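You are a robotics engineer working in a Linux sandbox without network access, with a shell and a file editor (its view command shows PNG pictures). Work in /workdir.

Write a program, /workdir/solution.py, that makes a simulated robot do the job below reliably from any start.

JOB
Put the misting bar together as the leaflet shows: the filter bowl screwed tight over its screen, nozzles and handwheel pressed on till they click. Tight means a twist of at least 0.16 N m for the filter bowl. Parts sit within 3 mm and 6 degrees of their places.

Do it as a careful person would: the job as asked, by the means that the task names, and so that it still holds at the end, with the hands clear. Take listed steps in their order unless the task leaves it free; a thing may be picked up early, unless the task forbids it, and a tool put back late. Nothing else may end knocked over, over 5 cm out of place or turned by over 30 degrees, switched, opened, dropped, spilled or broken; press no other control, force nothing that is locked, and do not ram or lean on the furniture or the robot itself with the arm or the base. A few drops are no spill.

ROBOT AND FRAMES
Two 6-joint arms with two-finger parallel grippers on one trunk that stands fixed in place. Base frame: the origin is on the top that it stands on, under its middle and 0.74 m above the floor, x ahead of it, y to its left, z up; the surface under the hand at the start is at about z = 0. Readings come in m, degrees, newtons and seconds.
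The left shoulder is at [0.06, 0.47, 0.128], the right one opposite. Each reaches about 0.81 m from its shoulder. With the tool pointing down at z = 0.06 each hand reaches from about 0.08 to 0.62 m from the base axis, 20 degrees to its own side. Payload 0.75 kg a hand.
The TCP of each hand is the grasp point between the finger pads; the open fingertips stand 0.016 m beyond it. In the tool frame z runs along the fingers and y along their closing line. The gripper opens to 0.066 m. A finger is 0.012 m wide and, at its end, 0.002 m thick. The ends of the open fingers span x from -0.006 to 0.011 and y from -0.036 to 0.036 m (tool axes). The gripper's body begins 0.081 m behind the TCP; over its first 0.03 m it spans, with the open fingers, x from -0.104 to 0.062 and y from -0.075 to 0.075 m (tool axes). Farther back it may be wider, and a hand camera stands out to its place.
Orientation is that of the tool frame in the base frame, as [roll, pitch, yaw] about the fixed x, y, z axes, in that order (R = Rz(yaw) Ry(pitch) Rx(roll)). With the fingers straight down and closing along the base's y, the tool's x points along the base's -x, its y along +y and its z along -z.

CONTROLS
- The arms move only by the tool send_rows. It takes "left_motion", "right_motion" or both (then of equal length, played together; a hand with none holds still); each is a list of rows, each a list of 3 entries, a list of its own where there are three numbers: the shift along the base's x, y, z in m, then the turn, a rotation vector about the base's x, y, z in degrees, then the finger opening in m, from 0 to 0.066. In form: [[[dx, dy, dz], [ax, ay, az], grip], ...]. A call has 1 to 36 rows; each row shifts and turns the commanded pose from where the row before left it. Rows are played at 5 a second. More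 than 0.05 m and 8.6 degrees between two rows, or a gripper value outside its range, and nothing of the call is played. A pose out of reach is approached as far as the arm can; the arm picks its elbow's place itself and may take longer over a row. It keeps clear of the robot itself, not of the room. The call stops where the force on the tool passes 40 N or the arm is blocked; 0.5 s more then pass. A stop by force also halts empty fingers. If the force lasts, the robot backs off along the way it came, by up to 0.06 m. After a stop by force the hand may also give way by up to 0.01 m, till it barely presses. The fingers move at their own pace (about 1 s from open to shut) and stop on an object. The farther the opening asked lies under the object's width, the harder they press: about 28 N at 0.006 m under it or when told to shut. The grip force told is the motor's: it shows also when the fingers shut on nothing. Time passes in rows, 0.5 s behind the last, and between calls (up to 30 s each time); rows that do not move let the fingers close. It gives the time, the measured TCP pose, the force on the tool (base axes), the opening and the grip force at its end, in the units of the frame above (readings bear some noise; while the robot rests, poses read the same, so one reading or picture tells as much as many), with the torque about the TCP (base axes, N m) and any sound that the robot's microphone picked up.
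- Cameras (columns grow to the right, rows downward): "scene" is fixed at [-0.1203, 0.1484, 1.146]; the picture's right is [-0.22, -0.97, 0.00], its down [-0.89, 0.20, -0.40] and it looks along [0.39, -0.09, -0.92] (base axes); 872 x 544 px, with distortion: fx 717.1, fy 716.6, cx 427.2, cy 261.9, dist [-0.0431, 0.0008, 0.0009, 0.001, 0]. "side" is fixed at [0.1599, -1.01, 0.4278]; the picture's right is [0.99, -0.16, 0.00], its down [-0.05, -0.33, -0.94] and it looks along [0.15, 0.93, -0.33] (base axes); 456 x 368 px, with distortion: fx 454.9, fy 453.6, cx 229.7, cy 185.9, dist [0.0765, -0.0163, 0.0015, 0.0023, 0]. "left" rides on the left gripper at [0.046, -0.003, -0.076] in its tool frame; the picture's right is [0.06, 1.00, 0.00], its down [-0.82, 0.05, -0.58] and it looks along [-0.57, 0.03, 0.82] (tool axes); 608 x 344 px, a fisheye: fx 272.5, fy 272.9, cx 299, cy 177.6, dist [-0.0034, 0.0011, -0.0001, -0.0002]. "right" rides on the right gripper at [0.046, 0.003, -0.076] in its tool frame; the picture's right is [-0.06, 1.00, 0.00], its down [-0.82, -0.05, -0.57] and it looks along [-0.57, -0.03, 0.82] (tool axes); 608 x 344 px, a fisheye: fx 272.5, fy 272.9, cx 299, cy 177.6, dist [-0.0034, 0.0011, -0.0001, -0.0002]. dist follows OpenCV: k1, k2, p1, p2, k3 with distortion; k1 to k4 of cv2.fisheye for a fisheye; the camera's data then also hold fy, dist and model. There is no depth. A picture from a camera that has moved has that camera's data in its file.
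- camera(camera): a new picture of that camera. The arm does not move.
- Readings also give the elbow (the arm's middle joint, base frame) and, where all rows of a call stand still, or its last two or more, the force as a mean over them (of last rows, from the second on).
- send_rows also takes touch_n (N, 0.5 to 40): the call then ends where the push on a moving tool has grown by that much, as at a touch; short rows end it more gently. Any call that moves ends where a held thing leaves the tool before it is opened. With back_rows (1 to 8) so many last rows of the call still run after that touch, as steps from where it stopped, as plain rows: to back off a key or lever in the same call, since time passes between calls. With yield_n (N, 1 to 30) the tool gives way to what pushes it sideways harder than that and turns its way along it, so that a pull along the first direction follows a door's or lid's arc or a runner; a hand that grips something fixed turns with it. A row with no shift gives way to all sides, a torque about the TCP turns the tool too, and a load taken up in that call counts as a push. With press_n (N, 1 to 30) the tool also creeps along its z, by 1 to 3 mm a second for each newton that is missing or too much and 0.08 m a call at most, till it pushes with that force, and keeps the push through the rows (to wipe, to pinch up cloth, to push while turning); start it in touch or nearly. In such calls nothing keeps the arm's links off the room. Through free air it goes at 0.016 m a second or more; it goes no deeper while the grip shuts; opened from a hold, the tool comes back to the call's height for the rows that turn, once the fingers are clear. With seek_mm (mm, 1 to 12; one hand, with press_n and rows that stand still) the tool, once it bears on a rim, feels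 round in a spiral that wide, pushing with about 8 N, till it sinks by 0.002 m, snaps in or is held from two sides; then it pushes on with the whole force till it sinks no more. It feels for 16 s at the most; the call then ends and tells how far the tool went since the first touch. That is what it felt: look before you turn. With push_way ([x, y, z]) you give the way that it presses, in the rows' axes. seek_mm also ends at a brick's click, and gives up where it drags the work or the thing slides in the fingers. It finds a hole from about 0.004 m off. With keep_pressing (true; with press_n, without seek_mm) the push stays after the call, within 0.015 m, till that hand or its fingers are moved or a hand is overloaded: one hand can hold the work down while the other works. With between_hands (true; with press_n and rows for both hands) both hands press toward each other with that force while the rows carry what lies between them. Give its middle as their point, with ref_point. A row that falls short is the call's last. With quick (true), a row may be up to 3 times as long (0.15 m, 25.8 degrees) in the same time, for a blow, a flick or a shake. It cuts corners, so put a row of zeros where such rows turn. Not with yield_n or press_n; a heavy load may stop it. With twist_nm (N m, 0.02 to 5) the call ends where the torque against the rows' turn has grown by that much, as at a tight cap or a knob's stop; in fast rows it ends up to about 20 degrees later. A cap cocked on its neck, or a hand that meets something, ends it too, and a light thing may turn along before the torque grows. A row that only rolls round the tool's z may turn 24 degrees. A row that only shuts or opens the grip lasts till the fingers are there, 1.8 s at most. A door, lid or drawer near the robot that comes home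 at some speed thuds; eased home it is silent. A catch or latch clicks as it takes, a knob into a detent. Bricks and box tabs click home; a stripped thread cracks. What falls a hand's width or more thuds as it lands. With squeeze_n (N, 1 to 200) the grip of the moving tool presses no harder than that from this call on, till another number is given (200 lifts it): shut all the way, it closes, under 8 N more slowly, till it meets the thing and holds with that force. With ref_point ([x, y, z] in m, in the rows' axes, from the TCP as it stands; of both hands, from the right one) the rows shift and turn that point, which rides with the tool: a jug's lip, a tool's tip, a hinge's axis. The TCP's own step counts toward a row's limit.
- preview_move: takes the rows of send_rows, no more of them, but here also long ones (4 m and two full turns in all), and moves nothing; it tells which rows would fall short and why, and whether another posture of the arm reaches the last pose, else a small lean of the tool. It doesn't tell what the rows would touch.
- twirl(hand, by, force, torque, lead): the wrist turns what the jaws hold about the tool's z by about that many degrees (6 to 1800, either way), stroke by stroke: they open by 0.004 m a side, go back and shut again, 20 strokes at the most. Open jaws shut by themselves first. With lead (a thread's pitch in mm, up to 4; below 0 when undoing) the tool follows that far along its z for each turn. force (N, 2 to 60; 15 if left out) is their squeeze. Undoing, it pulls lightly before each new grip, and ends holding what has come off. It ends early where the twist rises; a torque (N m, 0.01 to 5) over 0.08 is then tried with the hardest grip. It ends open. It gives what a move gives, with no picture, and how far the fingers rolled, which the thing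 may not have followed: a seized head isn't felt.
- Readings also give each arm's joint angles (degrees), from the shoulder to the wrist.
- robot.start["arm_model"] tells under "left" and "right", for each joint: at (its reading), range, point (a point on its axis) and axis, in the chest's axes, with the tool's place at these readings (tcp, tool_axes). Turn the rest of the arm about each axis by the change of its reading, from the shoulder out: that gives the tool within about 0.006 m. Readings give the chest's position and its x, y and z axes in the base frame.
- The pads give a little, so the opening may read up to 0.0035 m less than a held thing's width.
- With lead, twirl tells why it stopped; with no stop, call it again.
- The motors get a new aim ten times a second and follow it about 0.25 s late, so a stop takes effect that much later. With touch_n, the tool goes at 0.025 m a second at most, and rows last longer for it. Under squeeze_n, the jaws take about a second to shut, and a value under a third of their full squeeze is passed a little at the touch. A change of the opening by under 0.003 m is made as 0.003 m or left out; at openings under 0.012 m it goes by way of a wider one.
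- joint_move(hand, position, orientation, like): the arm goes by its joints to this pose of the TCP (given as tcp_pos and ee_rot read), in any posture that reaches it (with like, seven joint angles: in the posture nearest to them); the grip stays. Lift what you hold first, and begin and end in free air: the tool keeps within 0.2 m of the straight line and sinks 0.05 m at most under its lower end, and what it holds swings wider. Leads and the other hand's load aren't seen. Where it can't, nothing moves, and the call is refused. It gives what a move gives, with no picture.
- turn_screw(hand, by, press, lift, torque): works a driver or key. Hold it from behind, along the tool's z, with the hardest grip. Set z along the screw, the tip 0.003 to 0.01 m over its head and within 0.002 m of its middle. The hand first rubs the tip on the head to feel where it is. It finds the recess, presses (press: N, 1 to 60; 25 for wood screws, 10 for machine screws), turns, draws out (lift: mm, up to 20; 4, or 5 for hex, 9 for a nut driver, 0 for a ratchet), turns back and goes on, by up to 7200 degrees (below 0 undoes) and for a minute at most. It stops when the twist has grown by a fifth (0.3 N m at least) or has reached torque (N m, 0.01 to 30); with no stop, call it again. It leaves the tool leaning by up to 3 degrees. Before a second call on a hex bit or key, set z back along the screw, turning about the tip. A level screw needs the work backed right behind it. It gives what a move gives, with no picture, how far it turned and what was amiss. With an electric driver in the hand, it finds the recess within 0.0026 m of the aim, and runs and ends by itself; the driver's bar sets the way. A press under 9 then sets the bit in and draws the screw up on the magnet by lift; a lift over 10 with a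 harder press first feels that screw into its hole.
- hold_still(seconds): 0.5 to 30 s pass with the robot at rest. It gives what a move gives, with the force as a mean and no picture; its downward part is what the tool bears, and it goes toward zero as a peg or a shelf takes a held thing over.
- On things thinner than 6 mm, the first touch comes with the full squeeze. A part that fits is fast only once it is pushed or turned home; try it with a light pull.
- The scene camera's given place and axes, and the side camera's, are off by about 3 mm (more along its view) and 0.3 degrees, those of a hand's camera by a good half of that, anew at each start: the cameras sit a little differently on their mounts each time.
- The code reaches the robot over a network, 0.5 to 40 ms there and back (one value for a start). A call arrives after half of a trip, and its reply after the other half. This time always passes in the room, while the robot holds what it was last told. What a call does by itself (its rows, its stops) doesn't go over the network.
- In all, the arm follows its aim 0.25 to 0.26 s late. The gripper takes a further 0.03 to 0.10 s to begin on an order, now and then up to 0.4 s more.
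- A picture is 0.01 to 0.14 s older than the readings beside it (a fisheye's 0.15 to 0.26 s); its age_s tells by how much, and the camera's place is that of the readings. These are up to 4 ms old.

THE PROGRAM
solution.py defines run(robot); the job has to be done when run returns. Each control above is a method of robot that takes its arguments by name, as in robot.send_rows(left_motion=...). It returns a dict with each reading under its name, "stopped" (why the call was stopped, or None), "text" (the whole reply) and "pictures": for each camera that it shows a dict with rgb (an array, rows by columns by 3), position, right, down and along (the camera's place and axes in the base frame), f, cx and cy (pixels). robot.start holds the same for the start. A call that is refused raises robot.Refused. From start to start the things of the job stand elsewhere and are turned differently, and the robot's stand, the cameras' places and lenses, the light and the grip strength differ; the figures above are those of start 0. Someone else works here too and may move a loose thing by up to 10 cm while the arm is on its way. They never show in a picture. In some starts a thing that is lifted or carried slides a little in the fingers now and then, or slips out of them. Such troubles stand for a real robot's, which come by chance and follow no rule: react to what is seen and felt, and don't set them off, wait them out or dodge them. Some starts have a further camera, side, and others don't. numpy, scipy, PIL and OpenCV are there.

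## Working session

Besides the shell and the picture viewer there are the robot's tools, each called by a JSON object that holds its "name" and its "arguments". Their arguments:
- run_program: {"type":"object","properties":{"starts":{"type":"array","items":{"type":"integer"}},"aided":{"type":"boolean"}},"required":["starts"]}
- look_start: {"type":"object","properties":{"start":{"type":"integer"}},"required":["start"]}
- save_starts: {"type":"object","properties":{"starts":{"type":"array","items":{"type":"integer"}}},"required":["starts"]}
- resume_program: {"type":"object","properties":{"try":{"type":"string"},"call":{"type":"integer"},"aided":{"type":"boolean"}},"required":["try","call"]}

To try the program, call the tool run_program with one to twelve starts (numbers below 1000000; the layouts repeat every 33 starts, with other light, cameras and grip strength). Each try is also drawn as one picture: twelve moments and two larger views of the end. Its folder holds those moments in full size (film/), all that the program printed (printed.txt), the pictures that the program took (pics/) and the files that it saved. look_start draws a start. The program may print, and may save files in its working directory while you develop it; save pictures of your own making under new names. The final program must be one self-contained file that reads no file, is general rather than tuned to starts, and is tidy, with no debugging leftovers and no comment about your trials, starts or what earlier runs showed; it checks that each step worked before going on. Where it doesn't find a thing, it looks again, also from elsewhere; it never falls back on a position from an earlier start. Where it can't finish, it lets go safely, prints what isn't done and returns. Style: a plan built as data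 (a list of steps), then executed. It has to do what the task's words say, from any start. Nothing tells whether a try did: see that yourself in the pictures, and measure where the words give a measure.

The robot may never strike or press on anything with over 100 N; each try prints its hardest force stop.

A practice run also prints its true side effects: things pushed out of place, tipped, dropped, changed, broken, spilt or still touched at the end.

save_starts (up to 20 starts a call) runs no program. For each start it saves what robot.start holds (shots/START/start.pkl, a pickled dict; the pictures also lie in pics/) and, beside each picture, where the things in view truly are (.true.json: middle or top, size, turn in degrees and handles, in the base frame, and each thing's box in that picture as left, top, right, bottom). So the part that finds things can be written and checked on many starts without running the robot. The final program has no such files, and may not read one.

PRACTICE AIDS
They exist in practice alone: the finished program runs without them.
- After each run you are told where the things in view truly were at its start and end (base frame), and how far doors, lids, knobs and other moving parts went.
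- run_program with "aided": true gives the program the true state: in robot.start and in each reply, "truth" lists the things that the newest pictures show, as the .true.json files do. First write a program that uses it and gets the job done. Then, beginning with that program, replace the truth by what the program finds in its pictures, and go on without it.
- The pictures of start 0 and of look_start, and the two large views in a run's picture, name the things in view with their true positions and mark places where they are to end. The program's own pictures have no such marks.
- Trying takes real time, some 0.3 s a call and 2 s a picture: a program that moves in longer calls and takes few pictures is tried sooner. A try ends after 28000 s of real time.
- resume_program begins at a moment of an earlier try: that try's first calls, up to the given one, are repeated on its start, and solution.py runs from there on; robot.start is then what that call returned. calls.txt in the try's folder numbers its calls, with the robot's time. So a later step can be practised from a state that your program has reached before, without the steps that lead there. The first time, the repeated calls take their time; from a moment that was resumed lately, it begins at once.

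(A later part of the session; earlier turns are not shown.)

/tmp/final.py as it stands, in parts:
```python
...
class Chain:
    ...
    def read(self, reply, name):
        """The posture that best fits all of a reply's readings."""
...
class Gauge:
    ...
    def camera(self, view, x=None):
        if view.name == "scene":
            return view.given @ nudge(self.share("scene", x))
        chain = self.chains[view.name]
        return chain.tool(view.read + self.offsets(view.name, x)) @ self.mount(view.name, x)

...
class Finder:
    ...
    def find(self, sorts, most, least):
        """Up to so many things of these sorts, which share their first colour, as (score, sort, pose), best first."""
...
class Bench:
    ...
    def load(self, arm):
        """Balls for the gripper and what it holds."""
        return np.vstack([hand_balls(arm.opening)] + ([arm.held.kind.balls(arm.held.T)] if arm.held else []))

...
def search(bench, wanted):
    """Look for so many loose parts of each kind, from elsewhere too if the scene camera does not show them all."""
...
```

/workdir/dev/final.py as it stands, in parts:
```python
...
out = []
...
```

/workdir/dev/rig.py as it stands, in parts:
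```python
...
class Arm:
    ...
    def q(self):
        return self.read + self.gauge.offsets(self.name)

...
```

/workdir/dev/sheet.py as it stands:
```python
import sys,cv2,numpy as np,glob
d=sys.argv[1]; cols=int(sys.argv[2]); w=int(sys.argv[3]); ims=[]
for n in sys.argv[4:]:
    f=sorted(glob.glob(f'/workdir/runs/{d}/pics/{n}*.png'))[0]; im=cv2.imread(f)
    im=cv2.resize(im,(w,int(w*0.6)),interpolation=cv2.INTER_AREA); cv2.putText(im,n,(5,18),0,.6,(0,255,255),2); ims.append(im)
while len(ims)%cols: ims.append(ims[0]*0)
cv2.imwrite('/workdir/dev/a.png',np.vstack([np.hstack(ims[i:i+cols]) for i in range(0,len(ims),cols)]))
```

View /workdir/dev/a.png

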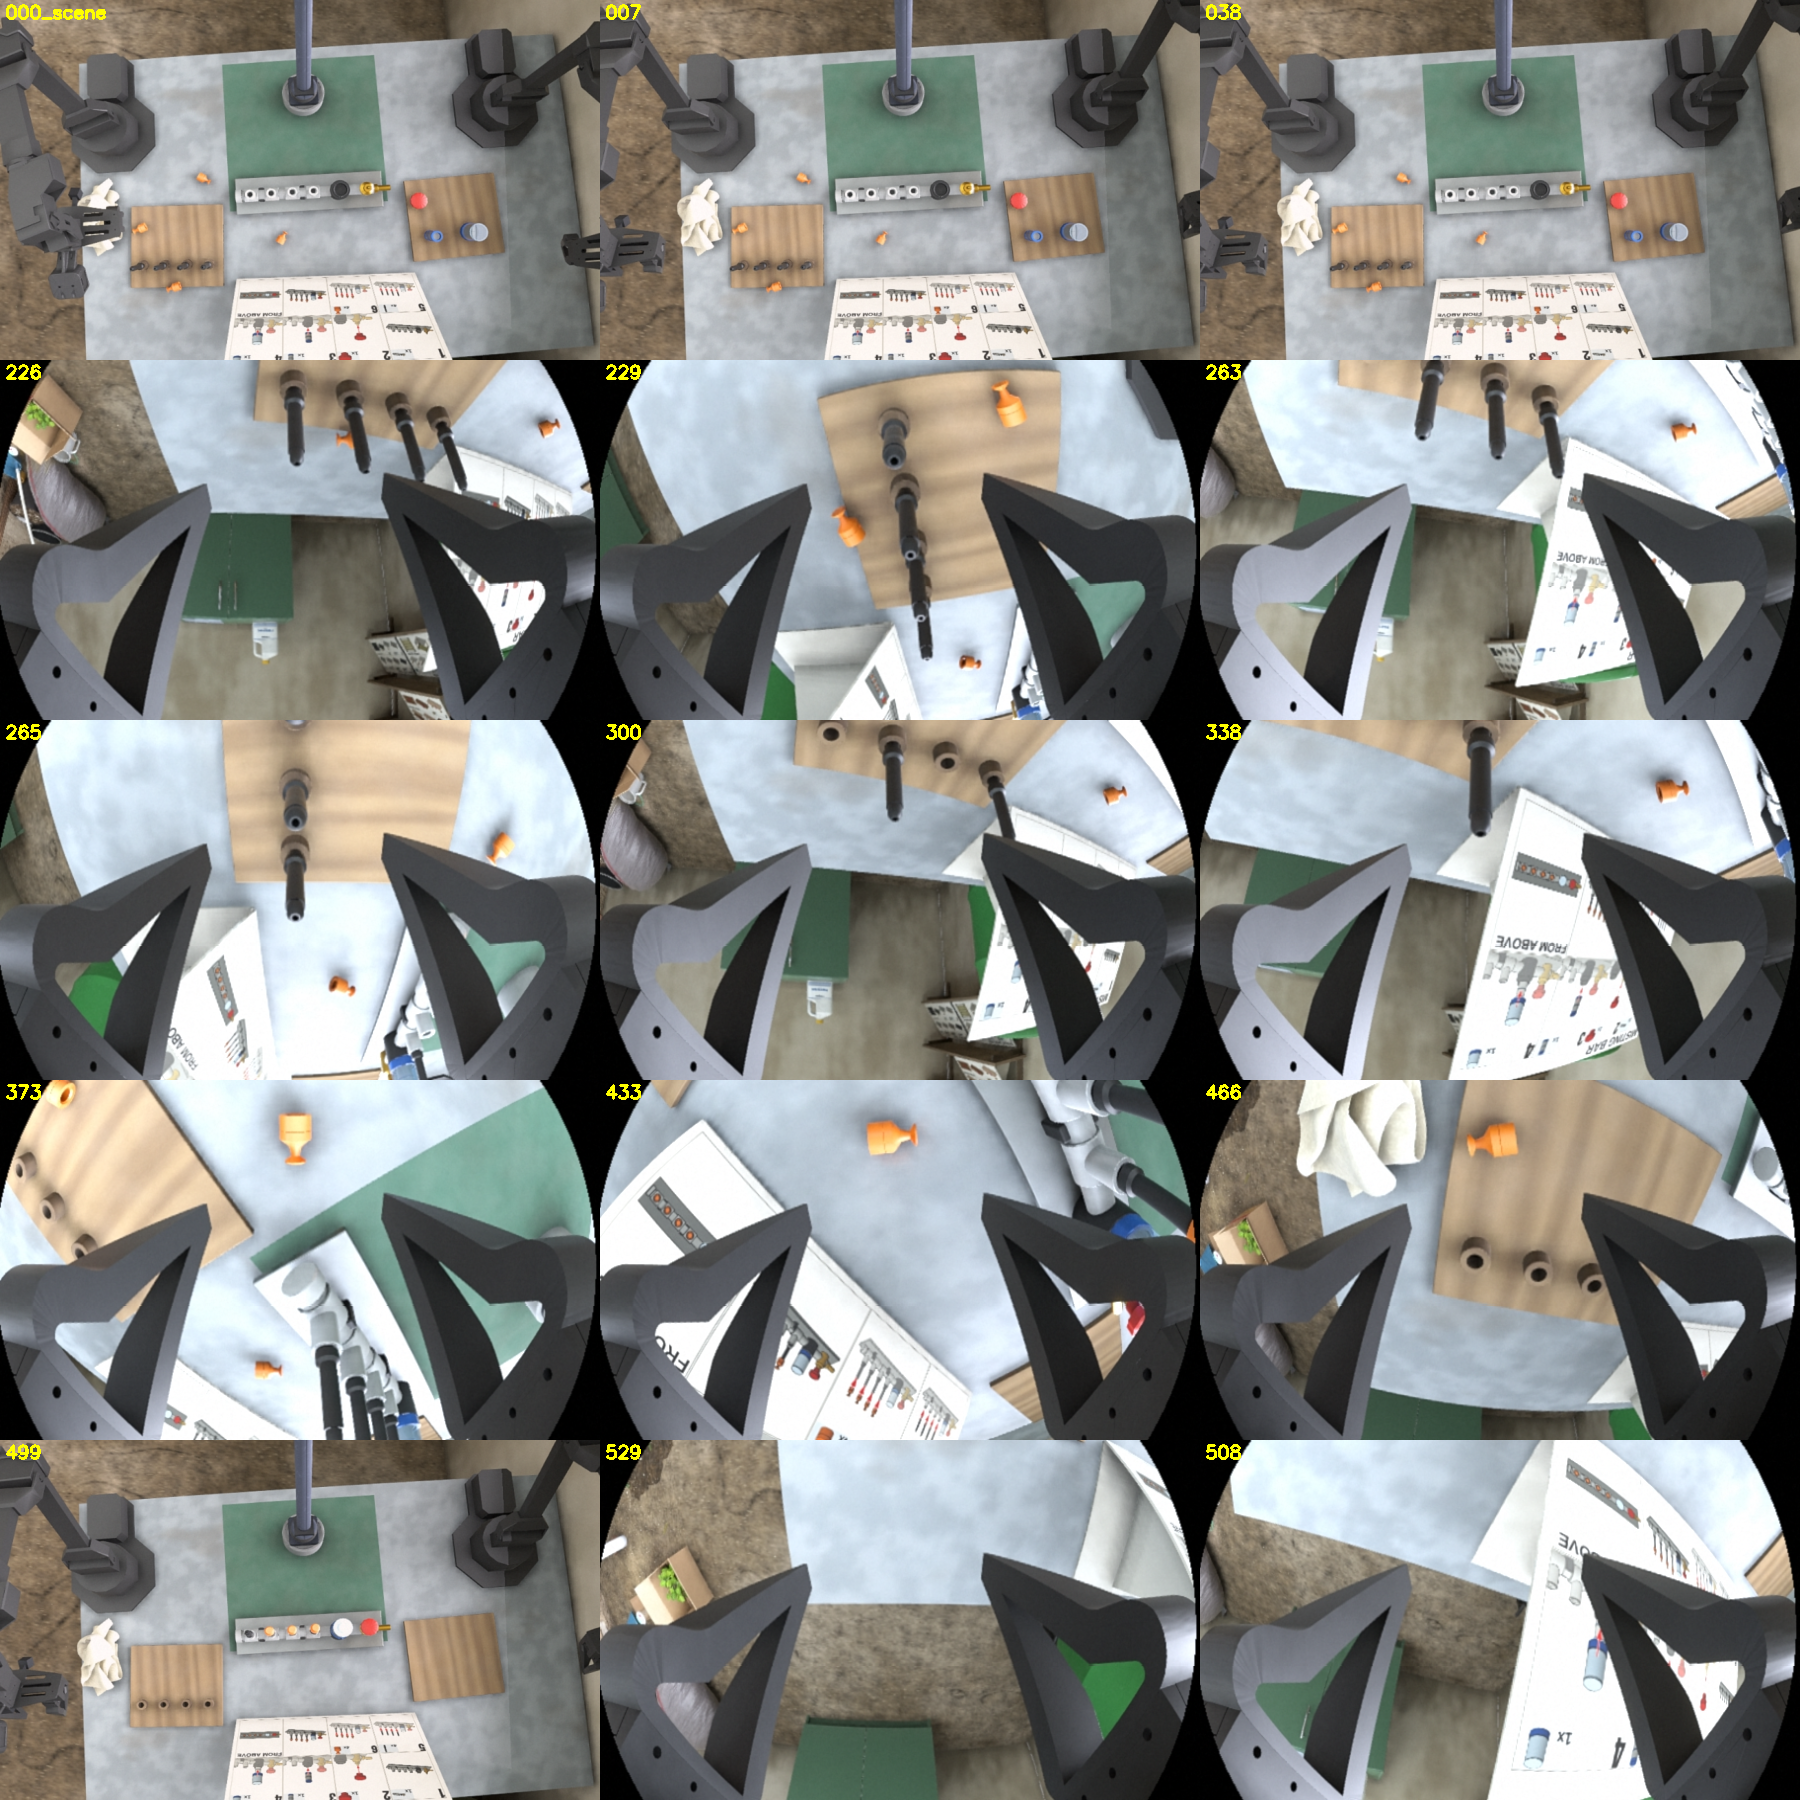

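```bash
cd /workdir && python3 dev/sheet.py 033_start134 2 800 229 234 240 260; sed -n '205,225p' runs/033_start134/calls.txt | tr '\n' ';'; grep -l . runs/0*_start{2,35,68,101}/out.txt 2>/dev/null; for f in runs/026_start68/out.txt runs/032_start105/out.txt; do sed -n '/STEP push riser 1/,/STEP push riser 2/p' $f | cut -c1-150 | head -22; done
```

```text
205 476.7 s send_rows;206 477.8 s send_rows;207 477.8 s camera;208 480.0 s send_rows;209 481.9 s send_rows;210 483.9 s send_rows;211 485.2 s send_rows;212 486.3 s send_rows;213 487.4 s send_rows;214 488.8 s send_rows;215 490.1 s send_rows;216 491.4 s send_rows;217 492.9 s send_rows;218 494.2 s send_rows;219 495.6 s send_rows;220 496.9 s send_rows;221 498.2 s send_rows;222 500.6 s send_rows;223 501.7 s send_rows;224 504.4 s send_rows;225 505.9 s send_rows;runs/009_start2/out.txt
runs/011_start2/out.txt
runs/026_start68/out.txt
 416 STEP push riser 1 into its socket 0 (real 511 s)
 426     standing 0.74 1.0
 426   stock right #48
 426       riser [ 395.1 -409.4   53. ] tilt 0 head -129 sc 0.88
 426       riser [ 401.1 -305.4   52.8] tilt 0 head -80 sc 0.85
 426       riser [ 398.3 -357.4   52.9] tilt 0 head -124 sc 0.82
 426       riser [ 403.7 -253.6   53.3] tilt 0 head -91 sc 0.79
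 426       nozzle [ 454.  -339.1   16.9] tilt 91 head -76 sc 0.51
 426   grasp riser [ 398.3 -357.4   52.9] tilt 0 head -124 sc 0.82 right 0.36 slant -0 29.6
 435     pre riser [ 397.7 -357.3   53.1] tilt 0 head 90 sc 0.82 0.78 [-0.58  0.15  0.19] #49
 442     at grasp miss [-0.44 -1.51  2.1 ] F [ 0.22 -0.04  1.22] open 30.0 0.1
 444     shut miss [-0.38 -2.21  1.19] F [0.22 0.1  0.99] open 10.6 33.2
 444     ref True 0.31 [ 0.19  0.41  0.    0.49 -0.01 -0.18] #50
 446   seating right 0.17
 455     held 273 0.64 0.66 [-0.18 -0.4   0.36]  #51
 455     pipe right 0.82 121 [-0.13  0.   -0.01  0.68 -0.58 -0.51] #52
 463     lined up miss [ 0.76  0.12 -0.73] F [0.02 0.52 0.79] open 10.6 33.3
 464       push 0 h 20.88 side [ 0.49 -0.2 ] [-0.8  0.2  2. ] open 10.6
 466       push 0 h 20.36 side [ 0.08 -0.36] [ 0.6 -0.4  9.2] open 10.6
 467       push 7.0 h 19.74 side [0.18 0.09] [-1.   0.5 10.9] open 10.6
 468       push 14.0 h 19.64 side [0.18 0.17] [-1.2  0.2 10.4] open 10.6
 469       push 21.0 h 16.27 side [-0.1  -0.49] [-0.8 -0.2 17.3] open 10.6
 442 STEP push riser 1 into its socket 0 (real 519 s)
 452     standing 0.85 1.0
 452   stock right #43
 452       riser [ 394.5 -390.4   52.9] tilt 0 head -97 sc 0.93
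 452       nozzle [ 424.8 -465.5    9.7] tilt 89 head -142 sc 0.90
 452       riser [ 394.6 -338.4   52.8] tilt 0 head -77 sc 0.88
 452       riser [ 394.2 -286.4   53.2] tilt 0 head -106 sc 0.85
 452   grasp riser [ 394.5 -390.4   52.9] tilt 0 head -97 sc 0.93 right 0.36 slant -0 29.6
 468     pre riser [ 395.  -389.7   53.1] tilt 0 head -135 sc 0.93 0.72 [0.52 0.71 0.12] #44
 473     at grasp miss [-1.68  0.09  0.03] F [-0.06  0.18  1.17] open 29.9 0.1
 474     shut miss [-1.44  0.68 -0.45] F [0.56 0.25 0.47] open 10.7 27.4
 474     ref True 0.38 [-0.18  0.68 -0.01  0.45 -0.05  0.18] #45
 476   seating right 0.22
 487     held 278 0.63 0.67 [-0.21 -0.72  0.58]  #46
 487     pipe right 0.88 125 [ 0.03 -0.05 -0.04  0.34 -0.71 -0.83] #47
 495     lined up miss [-0.35 -0.17  0.07] F [0.51 1.3  0.83] open 10.7 27.2
 496       push 0 h 21.4 side [-0.15 -0.13] [-0.1  0.4  1.5] open 10.7
 497       push 0 h 20.21 side [-0.04  0.03] [0.4 0.2 2.8] open 10.7
 498       push 0 h 20.21 side [-0.04  0.12] [-0.5  0.3  6.2] open 10.7
 499       push 7.0 h 20.3 side [-0.04  0.13] [-0.6 -1.4  6. ] open 10.7
 501       push 14.0 h 20.11 side [0.27 0.75] [-1.2 -2.  11.2] open 10.7
 502       push 21.0 h 14.65 side [ 0.4  -0.02] [-0.7  1.  13.5] open 10.7
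```

View /workdir/dev/a.png

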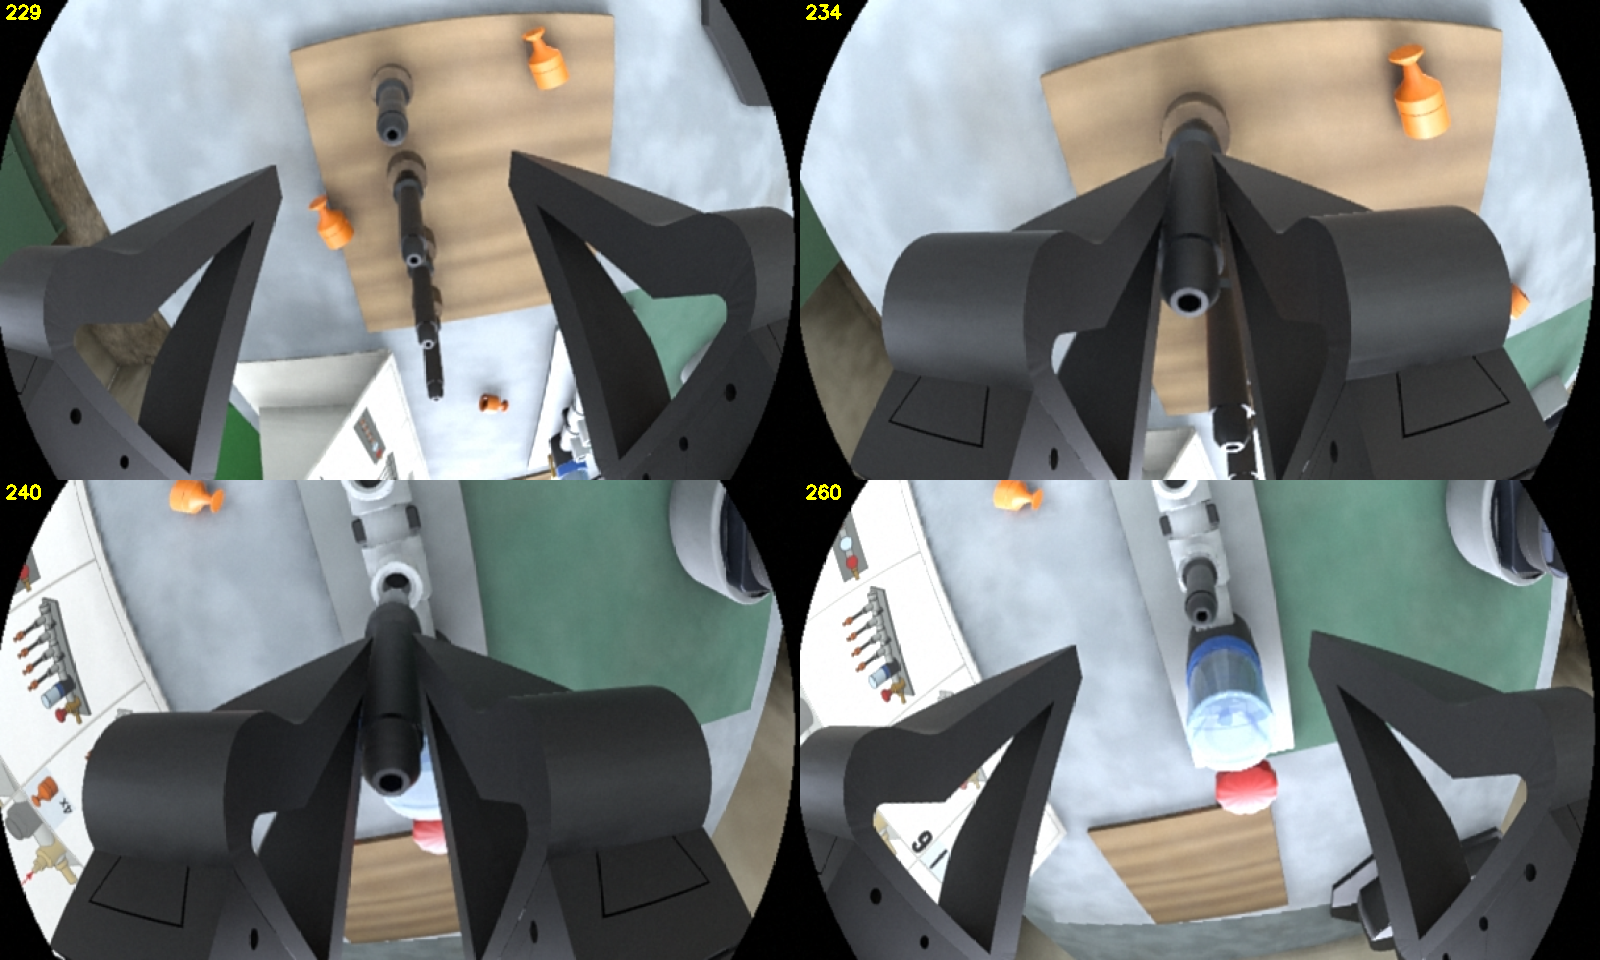

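```bash
cd /workdir && python3 - <<'E'
import glob,os
cams=[l.split() for l in open('runs/033_start134/calls.txt') if 'camera' in l]
pics=sorted({os.path.basename(f)[:-4] for f in glob.glob('runs/033_start134/pics/*.png') if not os.path.basename(f).startswith('000')},key=lambda s:int(s.split('_')[0]))
for c,p in zip(cams,pics):
    if 220<int(p.split('_')[0])<270: print(c,p)
E
sed -n '192,208p' runs/033_start134/calls.txt | tr '\n' ';'; cat dev/truths.txt | head -20
```

```text
['189', '432.4', 's', 'camera'] 221_left
['194', '443.4', 's', 'camera'] 226_right
['196', '459.0', 's', 'camera'] 229_right
['201', '465.8', 's', 'camera'] 234_right
['207', '477.8', 's', 'camera'] 240_right
['226', '506.0', 's', 'camera'] 260_right
['228', '513.4', 's', 'camera'] 263_right
['230', '527.9', 's', 'camera'] 265_right
192 439.7 s joint_move;193 443.4 s send_rows;194 443.4 s camera;195 459.0 s send_rows;196 459.0 s camera;197 460.6 s send_rows;198 463.2 s send_rows;199 464.5 s send_rows;200 465.8 s send_rows;201 465.8 s camera;202 467.9 s send_rows;203 469.9 s send_rows;204 471.1 s send_rows;205 476.7 s send_rows;206 477.8 s send_rows;207 477.8 s camera;208 480.0 s send_rows;0 ['scene', 'right', 'left', 'side'] [-0.1203  0.1484  1.146 ] 717.1 (544, 872, 3) [0.3955, 0.4688, 0.2549] [0.3121, -0.3786, 0.2611]
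     misting pipe [0.309, 0.015, 0.04] [0.365, 0.09, 0.08] -86.0 0 [0.0, 0.08]
     black riser [0.435, -0.237, 0.053] [0.017, 0.017, 0.09] -90.0 0 [0.008, 0.098]
     black riser [0.435, -0.289, 0.053] [0.017, 0.017, 0.09] -90.0 0 [0.008, 0.098]
     black riser [0.435, -0.341, 0.053] [0.017, 0.017, 0.09] -90.0 0 [0.008, 0.098]
     black riser [0.435, -0.393, 0.053] [0.017, 0.017, 0.09] -90.0 0 [0.008, 0.098]
     filter screen [0.43, 0.265, 0.037] [0.026, 0.026, 0.058] -90.0 0 [0.008, 0.066]
     orange mist nozzle [0.168, -0.244, 0.01] [0.02, 0.02, 0.03] 127.0 90 [0.0, 0.02]
     orange mist nozzle [0.501, -0.48, 0.01] [0.02, 0.02, 0.03] 104.0 92 [-0.005, 0.024]
     orange mist nozzle [0.407, -0.138, 0.01] [0.02, 0.02, 0.03] 46.0 90 [0.0, 0.02]
     orange mist nozzle [0.243, -0.244, 0.01] [0.02, 0.02, 0.03] 162.0 90 [0.0, 0.02]
     filter bowl [0.43, 0.36, 0.04] [0.044, 0.044, 0.063] 180.0 0 [0.008, 0.071]
     red handwheel [0.331, 0.402, 0.022] [0.04, 0.04, 0.027] 57.0 0 [0.008, 0.035]
     seed cloth [0.326, -0.501, 0.024] None None None None
     parts board [0.39, -0.315, 0.012] [0.22, 0.2, 0.024] -90.0 0 [0.0, 0.024]
     parts board [0.39, 0.33, 0.004] [0.22, 0.2, 0.008] -90.0 0 [0.0, 0.008]
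1 ['scene', 'right', 'left', 'side'] [0.2665 0.1439 1.1229] 491.6 (544, 872, 3) [0.3946, 0.4717, 0.2024] [0.2891, -0.3031, 0.3298]
     misting pipe [0.279, -0.005, 0.04] [0.365, 0.09, 0.08] -92.0 0 [0.0, 0.08]
     black riser [0.385, -0.237, 0.053] [0.017, 0.017, 0.09] -90.0 0 [0.008, 0.098]
     black riser [0.385, -0.289, 0.053] [0.017, 0.017, 0.09] -90.0 0 [0.008, 0.098]
```

```bash
cd /workdir; cat > solution.py <<'E'
def run(robot):
    print(robot.start["text"][:600])
    for _ in range(3):
        t = robot.camera(camera="scene")["truth"]
        t = t["things"] if isinstance(t, dict) else t
        print([(x["name"][-6:], x["centre"]) for x in t if ("nozzle" in x["name"] or "board" in x["name"]) and x["centre"][1] < -0.3])
        robot.hold_still(seconds=0.7)
E
```

```text
(no output)
```

{"name": "resume_program", "arguments": {"try": "033_start134", "call": 200, "aided": true}}

```text
start 134: the program ran to its end; ended at 470 s after 6 calls; force stops 0; side effects: mist nozzle on the floor; mist riser is still touched; picture: runs/034_start134/film.png
truly, at the start (base frame, m): misting pipe middle [0.246, 0.004, 0.04], turned -91.0 degrees; black riser middle [0.404, -0.249, 0.053], turned -93.0 degrees; black riser middle [0.402, -0.301, 0.053], turned -93.0 degrees; black riser middle [0.4, -0.353, 0.053], turned -93.0 degrees; black riser middle [0.397, -0.405, 0.053], turned -93.0 degrees; filter screen middle [0.372, 0.275, 0.037], turned -88.0 degrees; orange mist nozzle middle [0.308, -0.409, 0.018], turned -70.0 degrees; orange mist nozzle middle [0.195, -0.251, 0.01], turned 56.0 degrees; orange mist nozzle middle [0.352, -0.074, 0.01], turned 146.0 degrees; orange mist nozzle middle [0.455, -0.335, 0.018], turned -76.0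 degrees; filter bowl middle [0.369, 0.37, 0.04], turned -178.0 degrees; red handwheel middle [0.285, 0.251, 0.022], turned 165.0 degrees; seed cloth middle [0.276, -0.501, 0.024], its own corners [[0.177, -0.481, 0.014], [0.251, -0.509, 0.001], [0.369, -0.518, 0.001], [0.269, -0.46, 0.038]], 14% lying open; parts board middle [0.356, -0.325, 0.012], turned -93.0 degrees; parts board middle [0.33, 0.339, 0.004], turned -88.0 degrees
truly, at the end (base frame, m): misting pipe middle [0.246, 0.004, 0.04], turned -91.0 degrees; black riser middle [0.404, -0.249, 0.053], turned -93.0 degrees; black riser middle [0.402, -0.301, 0.053], turned -93.0 degrees; black riser middle [0.4, -0.353, 0.053], turned -93.0 degrees; black riser middle [0.398, -0.405, 0.053], turned -93.0 degrees; filter screen middle [0.246, 0.067, 0.087], turned -123.0 degrees; orange mist nozzle middle [0.31, -0.408, 0.018], turned 20.0 degrees; orange mist nozzle middle [0.195, -0.251, 0.01], turned 56.0 degrees; orange mist nozzle middle [0.352, -0.074, 0.01], turned 146.0 degrees; orange mist nozzle middle [0.787, 0.029, -0.73], turned 164.0 degrees; filter bowl middle [0.246, 0.067, 0.088], turned 131.0 degrees; red handwheel middle [0.247, 0.129, 0.08], turned 123.0 degrees; parts board middle [0.356, -0.325, 0.012], turned -93.0 degrees; seed cloth middle [0.276, -0.501, 0.024], its own corners [[0.177, -0.481, 0.014], [0.251, -0.509, 0.001], [0.369, -0.518, 0.001], [0.269, -0.46, 0.038]], 14% lying open; parts board middle [0.33, 0.339, 0.004], turned -88.0 degrees; leaflet middle [0.548, 0.019, 0.133], turned -92.0 degrees
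time_s: 465.8
left_tcp_pos: [0.3612, 0.471, 0.3535]
left_ee_rot: [-177.7, 28.0, -177.7]
left_ft_force: [0.1, -0.6, -0.7]
left_mean force: [0.01, -0.38, -0.87]
left_ft_torque: [0.01, -0.06, -0.05]
left_opening: 0.0658
left_grasp_force: 0.1
left_joint angles: [-1.4, -25.2, 0.0, 94.7, 1.9, 82.4, 0.5]
left_elbow: [-0.0139, 0.4681, 0.4249]
right_tcp_pos: [0.3982, -0.3996, 0.0651]
right_ee_rot: [-179.1, 2.2, -101.6]
right_ft_force: [0.4, -0.9, 1.4]
right_mean force: [0.62, 0.07, 1.35]
right_ft_torque: [0.02, 0.03, 0.05]
right_opening: 0.0107
right_grasp_force: 29.9
right_joint angles: [10.8, 4.8, 0.
[('nozzle', [0.31, -0.408, 0.018]), ('nozzle', [0.494, -0.336, 0.01]), (' board', [0.356, -0.325, 0.012])]
[('nozzle', [0.31, -0.408, 0.018]), ('nozzle', [0.661, -0.383, 0.01]), (' board', [0.356, -0.325, 0.012])]
[('nozzle', [0.31, -0.408, 0.018]), (' board', [0.356, -0.325, 0.012])]
```

{"name": "resume_program", "arguments": {"try": "033_start134", "call": 202, "aided": true}}

```text
start 134: the program ran to its end; ended at 472 s after 6 calls; force stops 0; side effects: mist nozzle on the floor; mist riser is still touched; picture: runs/035_start134/film.png
truly, at the start (base frame, m): misting pipe middle [0.246, 0.004, 0.04], turned -91.0 degrees; black riser middle [0.404, -0.249, 0.053], turned -93.0 degrees; black riser middle [0.402, -0.301, 0.053], turned -93.0 degrees; black riser middle [0.4, -0.353, 0.053], turned -93.0 degrees; black riser middle [0.397, -0.405, 0.053], turned -93.0 degrees; filter screen middle [0.372, 0.275, 0.037], turned -88.0 degrees; orange mist nozzle middle [0.308, -0.409, 0.018], turned -70.0 degrees; orange mist nozzle middle [0.195, -0.251, 0.01], turned 56.0 degrees; orange mist nozzle middle [0.352, -0.074, 0.01], turned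 146.0 degrees; orange mist nozzle middle [0.455, -0.335, 0.018], turned -76.0 degrees; filter bowl middle [0.369, 0.37, 0.04], turned -178.0 degrees; red handwheel middle [0.285, 0.251, 0.022], turned 165.0 degrees; seed cloth middle [0.276, -0.501, 0.024], its own corners [[0.177, -0.481, 0.014], [0.251, -0.509, 0.001], [0.369, -0.518, 0.001], [0.269, -0.46, 0.038]], 14% lying open; parts board middle [0.356, -0.325, 0.012], turned -93.0 degrees; parts board middle [0.33, 0.339, 0.004], turned -88.0 degrees
truly, at the end (base frame, m): misting pipe middle [0.246, 0.004, 0.04], turned -91.0 degrees; black riser middle [0.404, -0.249, 0.053], turned -93.0 degrees; black riser middle [0.402, -0.301, 0.053], turned -93.0 degrees; black riser middle [0.399, -0.353, 0.053], turned -93.0 degrees; black riser middle [0.398, -0.406, 0.078], turned -93.0 degrees; filter screen middle [0.246, 0.067, 0.087], turned -123.0 degrees; orange mist nozzle middle [0.31, -0.408, 0.018], turned 19.0 degrees; orange mist nozzle middle [0.195, -0.251, 0.01], turned 56.0 degrees; orange mist nozzle middle [0.352, -0.074, 0.01], turned 146.0 degrees; filter bowl middle [0.246, 0.067, 0.088], turned 131.0 degrees; red handwheel middle [0.247, 0.129, 0.08], turned 123.0 degrees; parts board middle [0.356, -0.325, 0.012], turned -93.0 degrees; seed cloth middle [0.276, -0.501, 0.024], its own corners [[0.177, -0.481, 0.014], [0.251, -0.509, 0.001], [0.369, -0.518, 0.001], [0.269, -0.46, 0.038]], 14% lying open; parts board middle [0.33, 0.339, 0.004], turned -88.0 degrees; leaflet middle [0.548, 0.019, 0.133], turned -92.0 degrees
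time_s: 467.9
left_tcp_pos: [0.3612, 0.471, 0.3535]
left_ee_rot: [-177.7, 28.0, -177.7]
left_ft_force: [0.1, -0.6, -0.7]
left_mean force: [-0.01, -0.45, -0.79]
left_ft_torque: [0.01, -0.06, -0.05]
left_opening: 0.0658
left_grasp_force: 0.1
left_joint angles: [-1.5, -25.2, 0.0, 94.7, 1.9, 82.4, 0.5]
left_elbow: [-0.0139, 0.4681, 0.4249]
right_tcp_pos: [0.3978, -0.3998, 0.0898]
right_ee_rot: [-179.2, 2.1, -101.5]
right_ft_force: [0.3, -1.0, -1.5]
right_mean force: [0.36, -0.06, -1.3]
right_ft_torque: [0.03, -0.03, 0.05]
right_opening: 0.0107
right_grasp_force: 29.9
right_joint angles: [10.8, 2.4
[('nozzle', [0.31, -0.408, 0.018]), (' board', [0.356, -0.325, 0.012])]
[('nozzle', [0.31, -0.408, 0.018]), (' board', [0.356, -0.325, 0.012])]
[('nozzle', [0.31, -0.408, 0.018]), (' board', [0.356, -0.325, 0.012])]
```

```bash
cd /workdir && cp dev/old/final_b.py solution.py
```

```text
(no output)
```

```bash
cd /workdir && python3 - <<'E'
import glob,json,re,numpy as np
np.set_printoptions(suppress=True,precision=1)
L={}
for s in range(33):
    th={}
    for f in glob.glob(f'shots/{s}/pics/*.true.json'):
        for t in json.load(open(f))['things']: th[(t['name'],tuple(t['centre']))]=t
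    B=[t for t in th.values() if t['name']=='parts board']
    for t in th.values():
        if 'nozzle' in t['name'] and t['centre'][2]>0.0105:
            for b in B:
                a=np.radians(b['yaw']); R=np.array([[np.cos(a),-np.sin(a)],[np.sin(a),np.cos(a)]])
                p=(np.array(t['centre'][:2])-b['centre'][:2])@R*1000
                d=(np.array([110,100])-abs(p)).min()
                if d>-30:
                    moved=[]
                    for f in sorted(glob.glob('runs/0[23]*_start*/out.txt')):
                        if int(re.search(r'start(\d+)',f)[1])%33==s:
                            txt=open(f).read(); i=txt.find('STEP press nozzle 1')
                            if i<0 or 'DROP' in txt: continue
                            P=[np.array(m.split(),float) for m in re.findall(r'nozzle \[(.*?)\] tilt',txt[i:])]
                            if P: moved.append(round(min(np.linalg.norm(q[:2]-np.array(t['centre'][:2])*1000) for q in P)))
                    print(s,t['centre'],'tilt',t['tilt'],'edge %.0f'%d,'moved',moved)
E
```

```text
1 [0.453, -0.25, 0.013] tilt 115 edge -13 moved [42, 3, 40, 50, 41, 52, 52, 47]
1 [0.243, -0.268, 0.018] tilt 90 edge 3 moved [2, 1, 5, 3, 1, 2, 3, 3]
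2 [0.309, -0.408, 0.018] tilt 90 edge 25 moved [7]
2 [0.455, -0.335, 0.018] tilt 90 edge 1 moved [10]
3 [0.308, -0.432, 0.012] tilt 79 edge -7 moved [5, 5, 6, 6]
4 [0.462, -0.318, 0.018] tilt 90 edge 1 moved [2, 3, 2, 1]
5 [0.342, -0.421, 0.018] tilt 90 edge 4 moved [3]
6 [0.424, -0.234, 0.018] tilt 90 edge 16 moved [9, 8]
8 [0.297, -0.275, 0.018] tilt 90 edge 7 moved [8, 8]
8 [0.334, -0.213, 0.018] tilt 90 edge 8 moved [7, 6]
9 [0.245, -0.213, 0.018] tilt 90 edge 5 moved []
9 [0.425, -0.378, 0.018] tilt 90 edge 15 moved []
11 [0.218, -0.348, 0.015] tilt 0 edge -22 moved [4, 4]
11 [0.35, -0.368, 0.018] tilt 90 edge 57 moved [6, 5]
12 [0.294, -0.303, 0.018] tilt 90 edge 38 moved [6, 2]
12 [0.438, -0.305, 0.018] tilt 90 edge 18 moved [4, 2]
14 [0.26, -0.393, 0.018] tilt 90 edge 20 moved []
15 [0.451, -0.346, 0.012] tilt 79 edge -11 moved [4]
15 [0.261, -0.318, 0.018] tilt 90 edge 21 moved [3]
16 [0.249, -0.235, 0.018] tilt 90 edge 14 moved [4]
16 [0.417, -0.422, 0.018] tilt 90 edge 5 moved [6]
17 [0.322, -0.242, 0.018] tilt 90 edge 37 moved [8]
18 [0.39, -0.285, 0.018] tilt 90 edge 30 moved [2, 2]
18 [0.284, -0.275, 0.012] tilt 79 edge -6 moved [3, 3]
19 [0.495, -0.235, 0.012] tilt 79 edge -5 moved [1, 1, 1]
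20 [0.344, -0.229, 0.018] tilt 90 edge 24 moved [1]
20 [0.433, -0.233, 0.018] tilt 90 edge 7 moved [5]
21 [0.259, -0.22, 0.018] tilt 90 edge 15 moved [3]
21 [0.328, -0.369, 0.018] tilt 90 edge 56 moved [5]
22 [0.25, -0.324, 0.018] tilt 90 edge 10 moved []
23 [0.245, -0.426, 0.018] tilt 90 edge -1 moved [2]
24 [0.252, -0.249, 0.018] tilt 90 edge 12 moved []
24 [0.423, -0.262, 0.018] tilt 90 edge 17 moved []
25 [0.263, -0.414, 0.018] tilt 90 edge 2 moved []
27 [0.314, -0.374, 0.018] tilt 90 edge 24 moved [8, 7]
30 [0.479, -0.292, 0.018] tilt 90 edge 11 moved []
31 [0.256, -0.21, 0.018] tilt 90 edge 5 moved []
32 [0.285, -0.298, 0.018] tilt 90 edge 45 moved [4, 4, 5]
32 [0.247, -0.443, 0.015] tilt 0 edge -18 moved [3, 2, 2]
```

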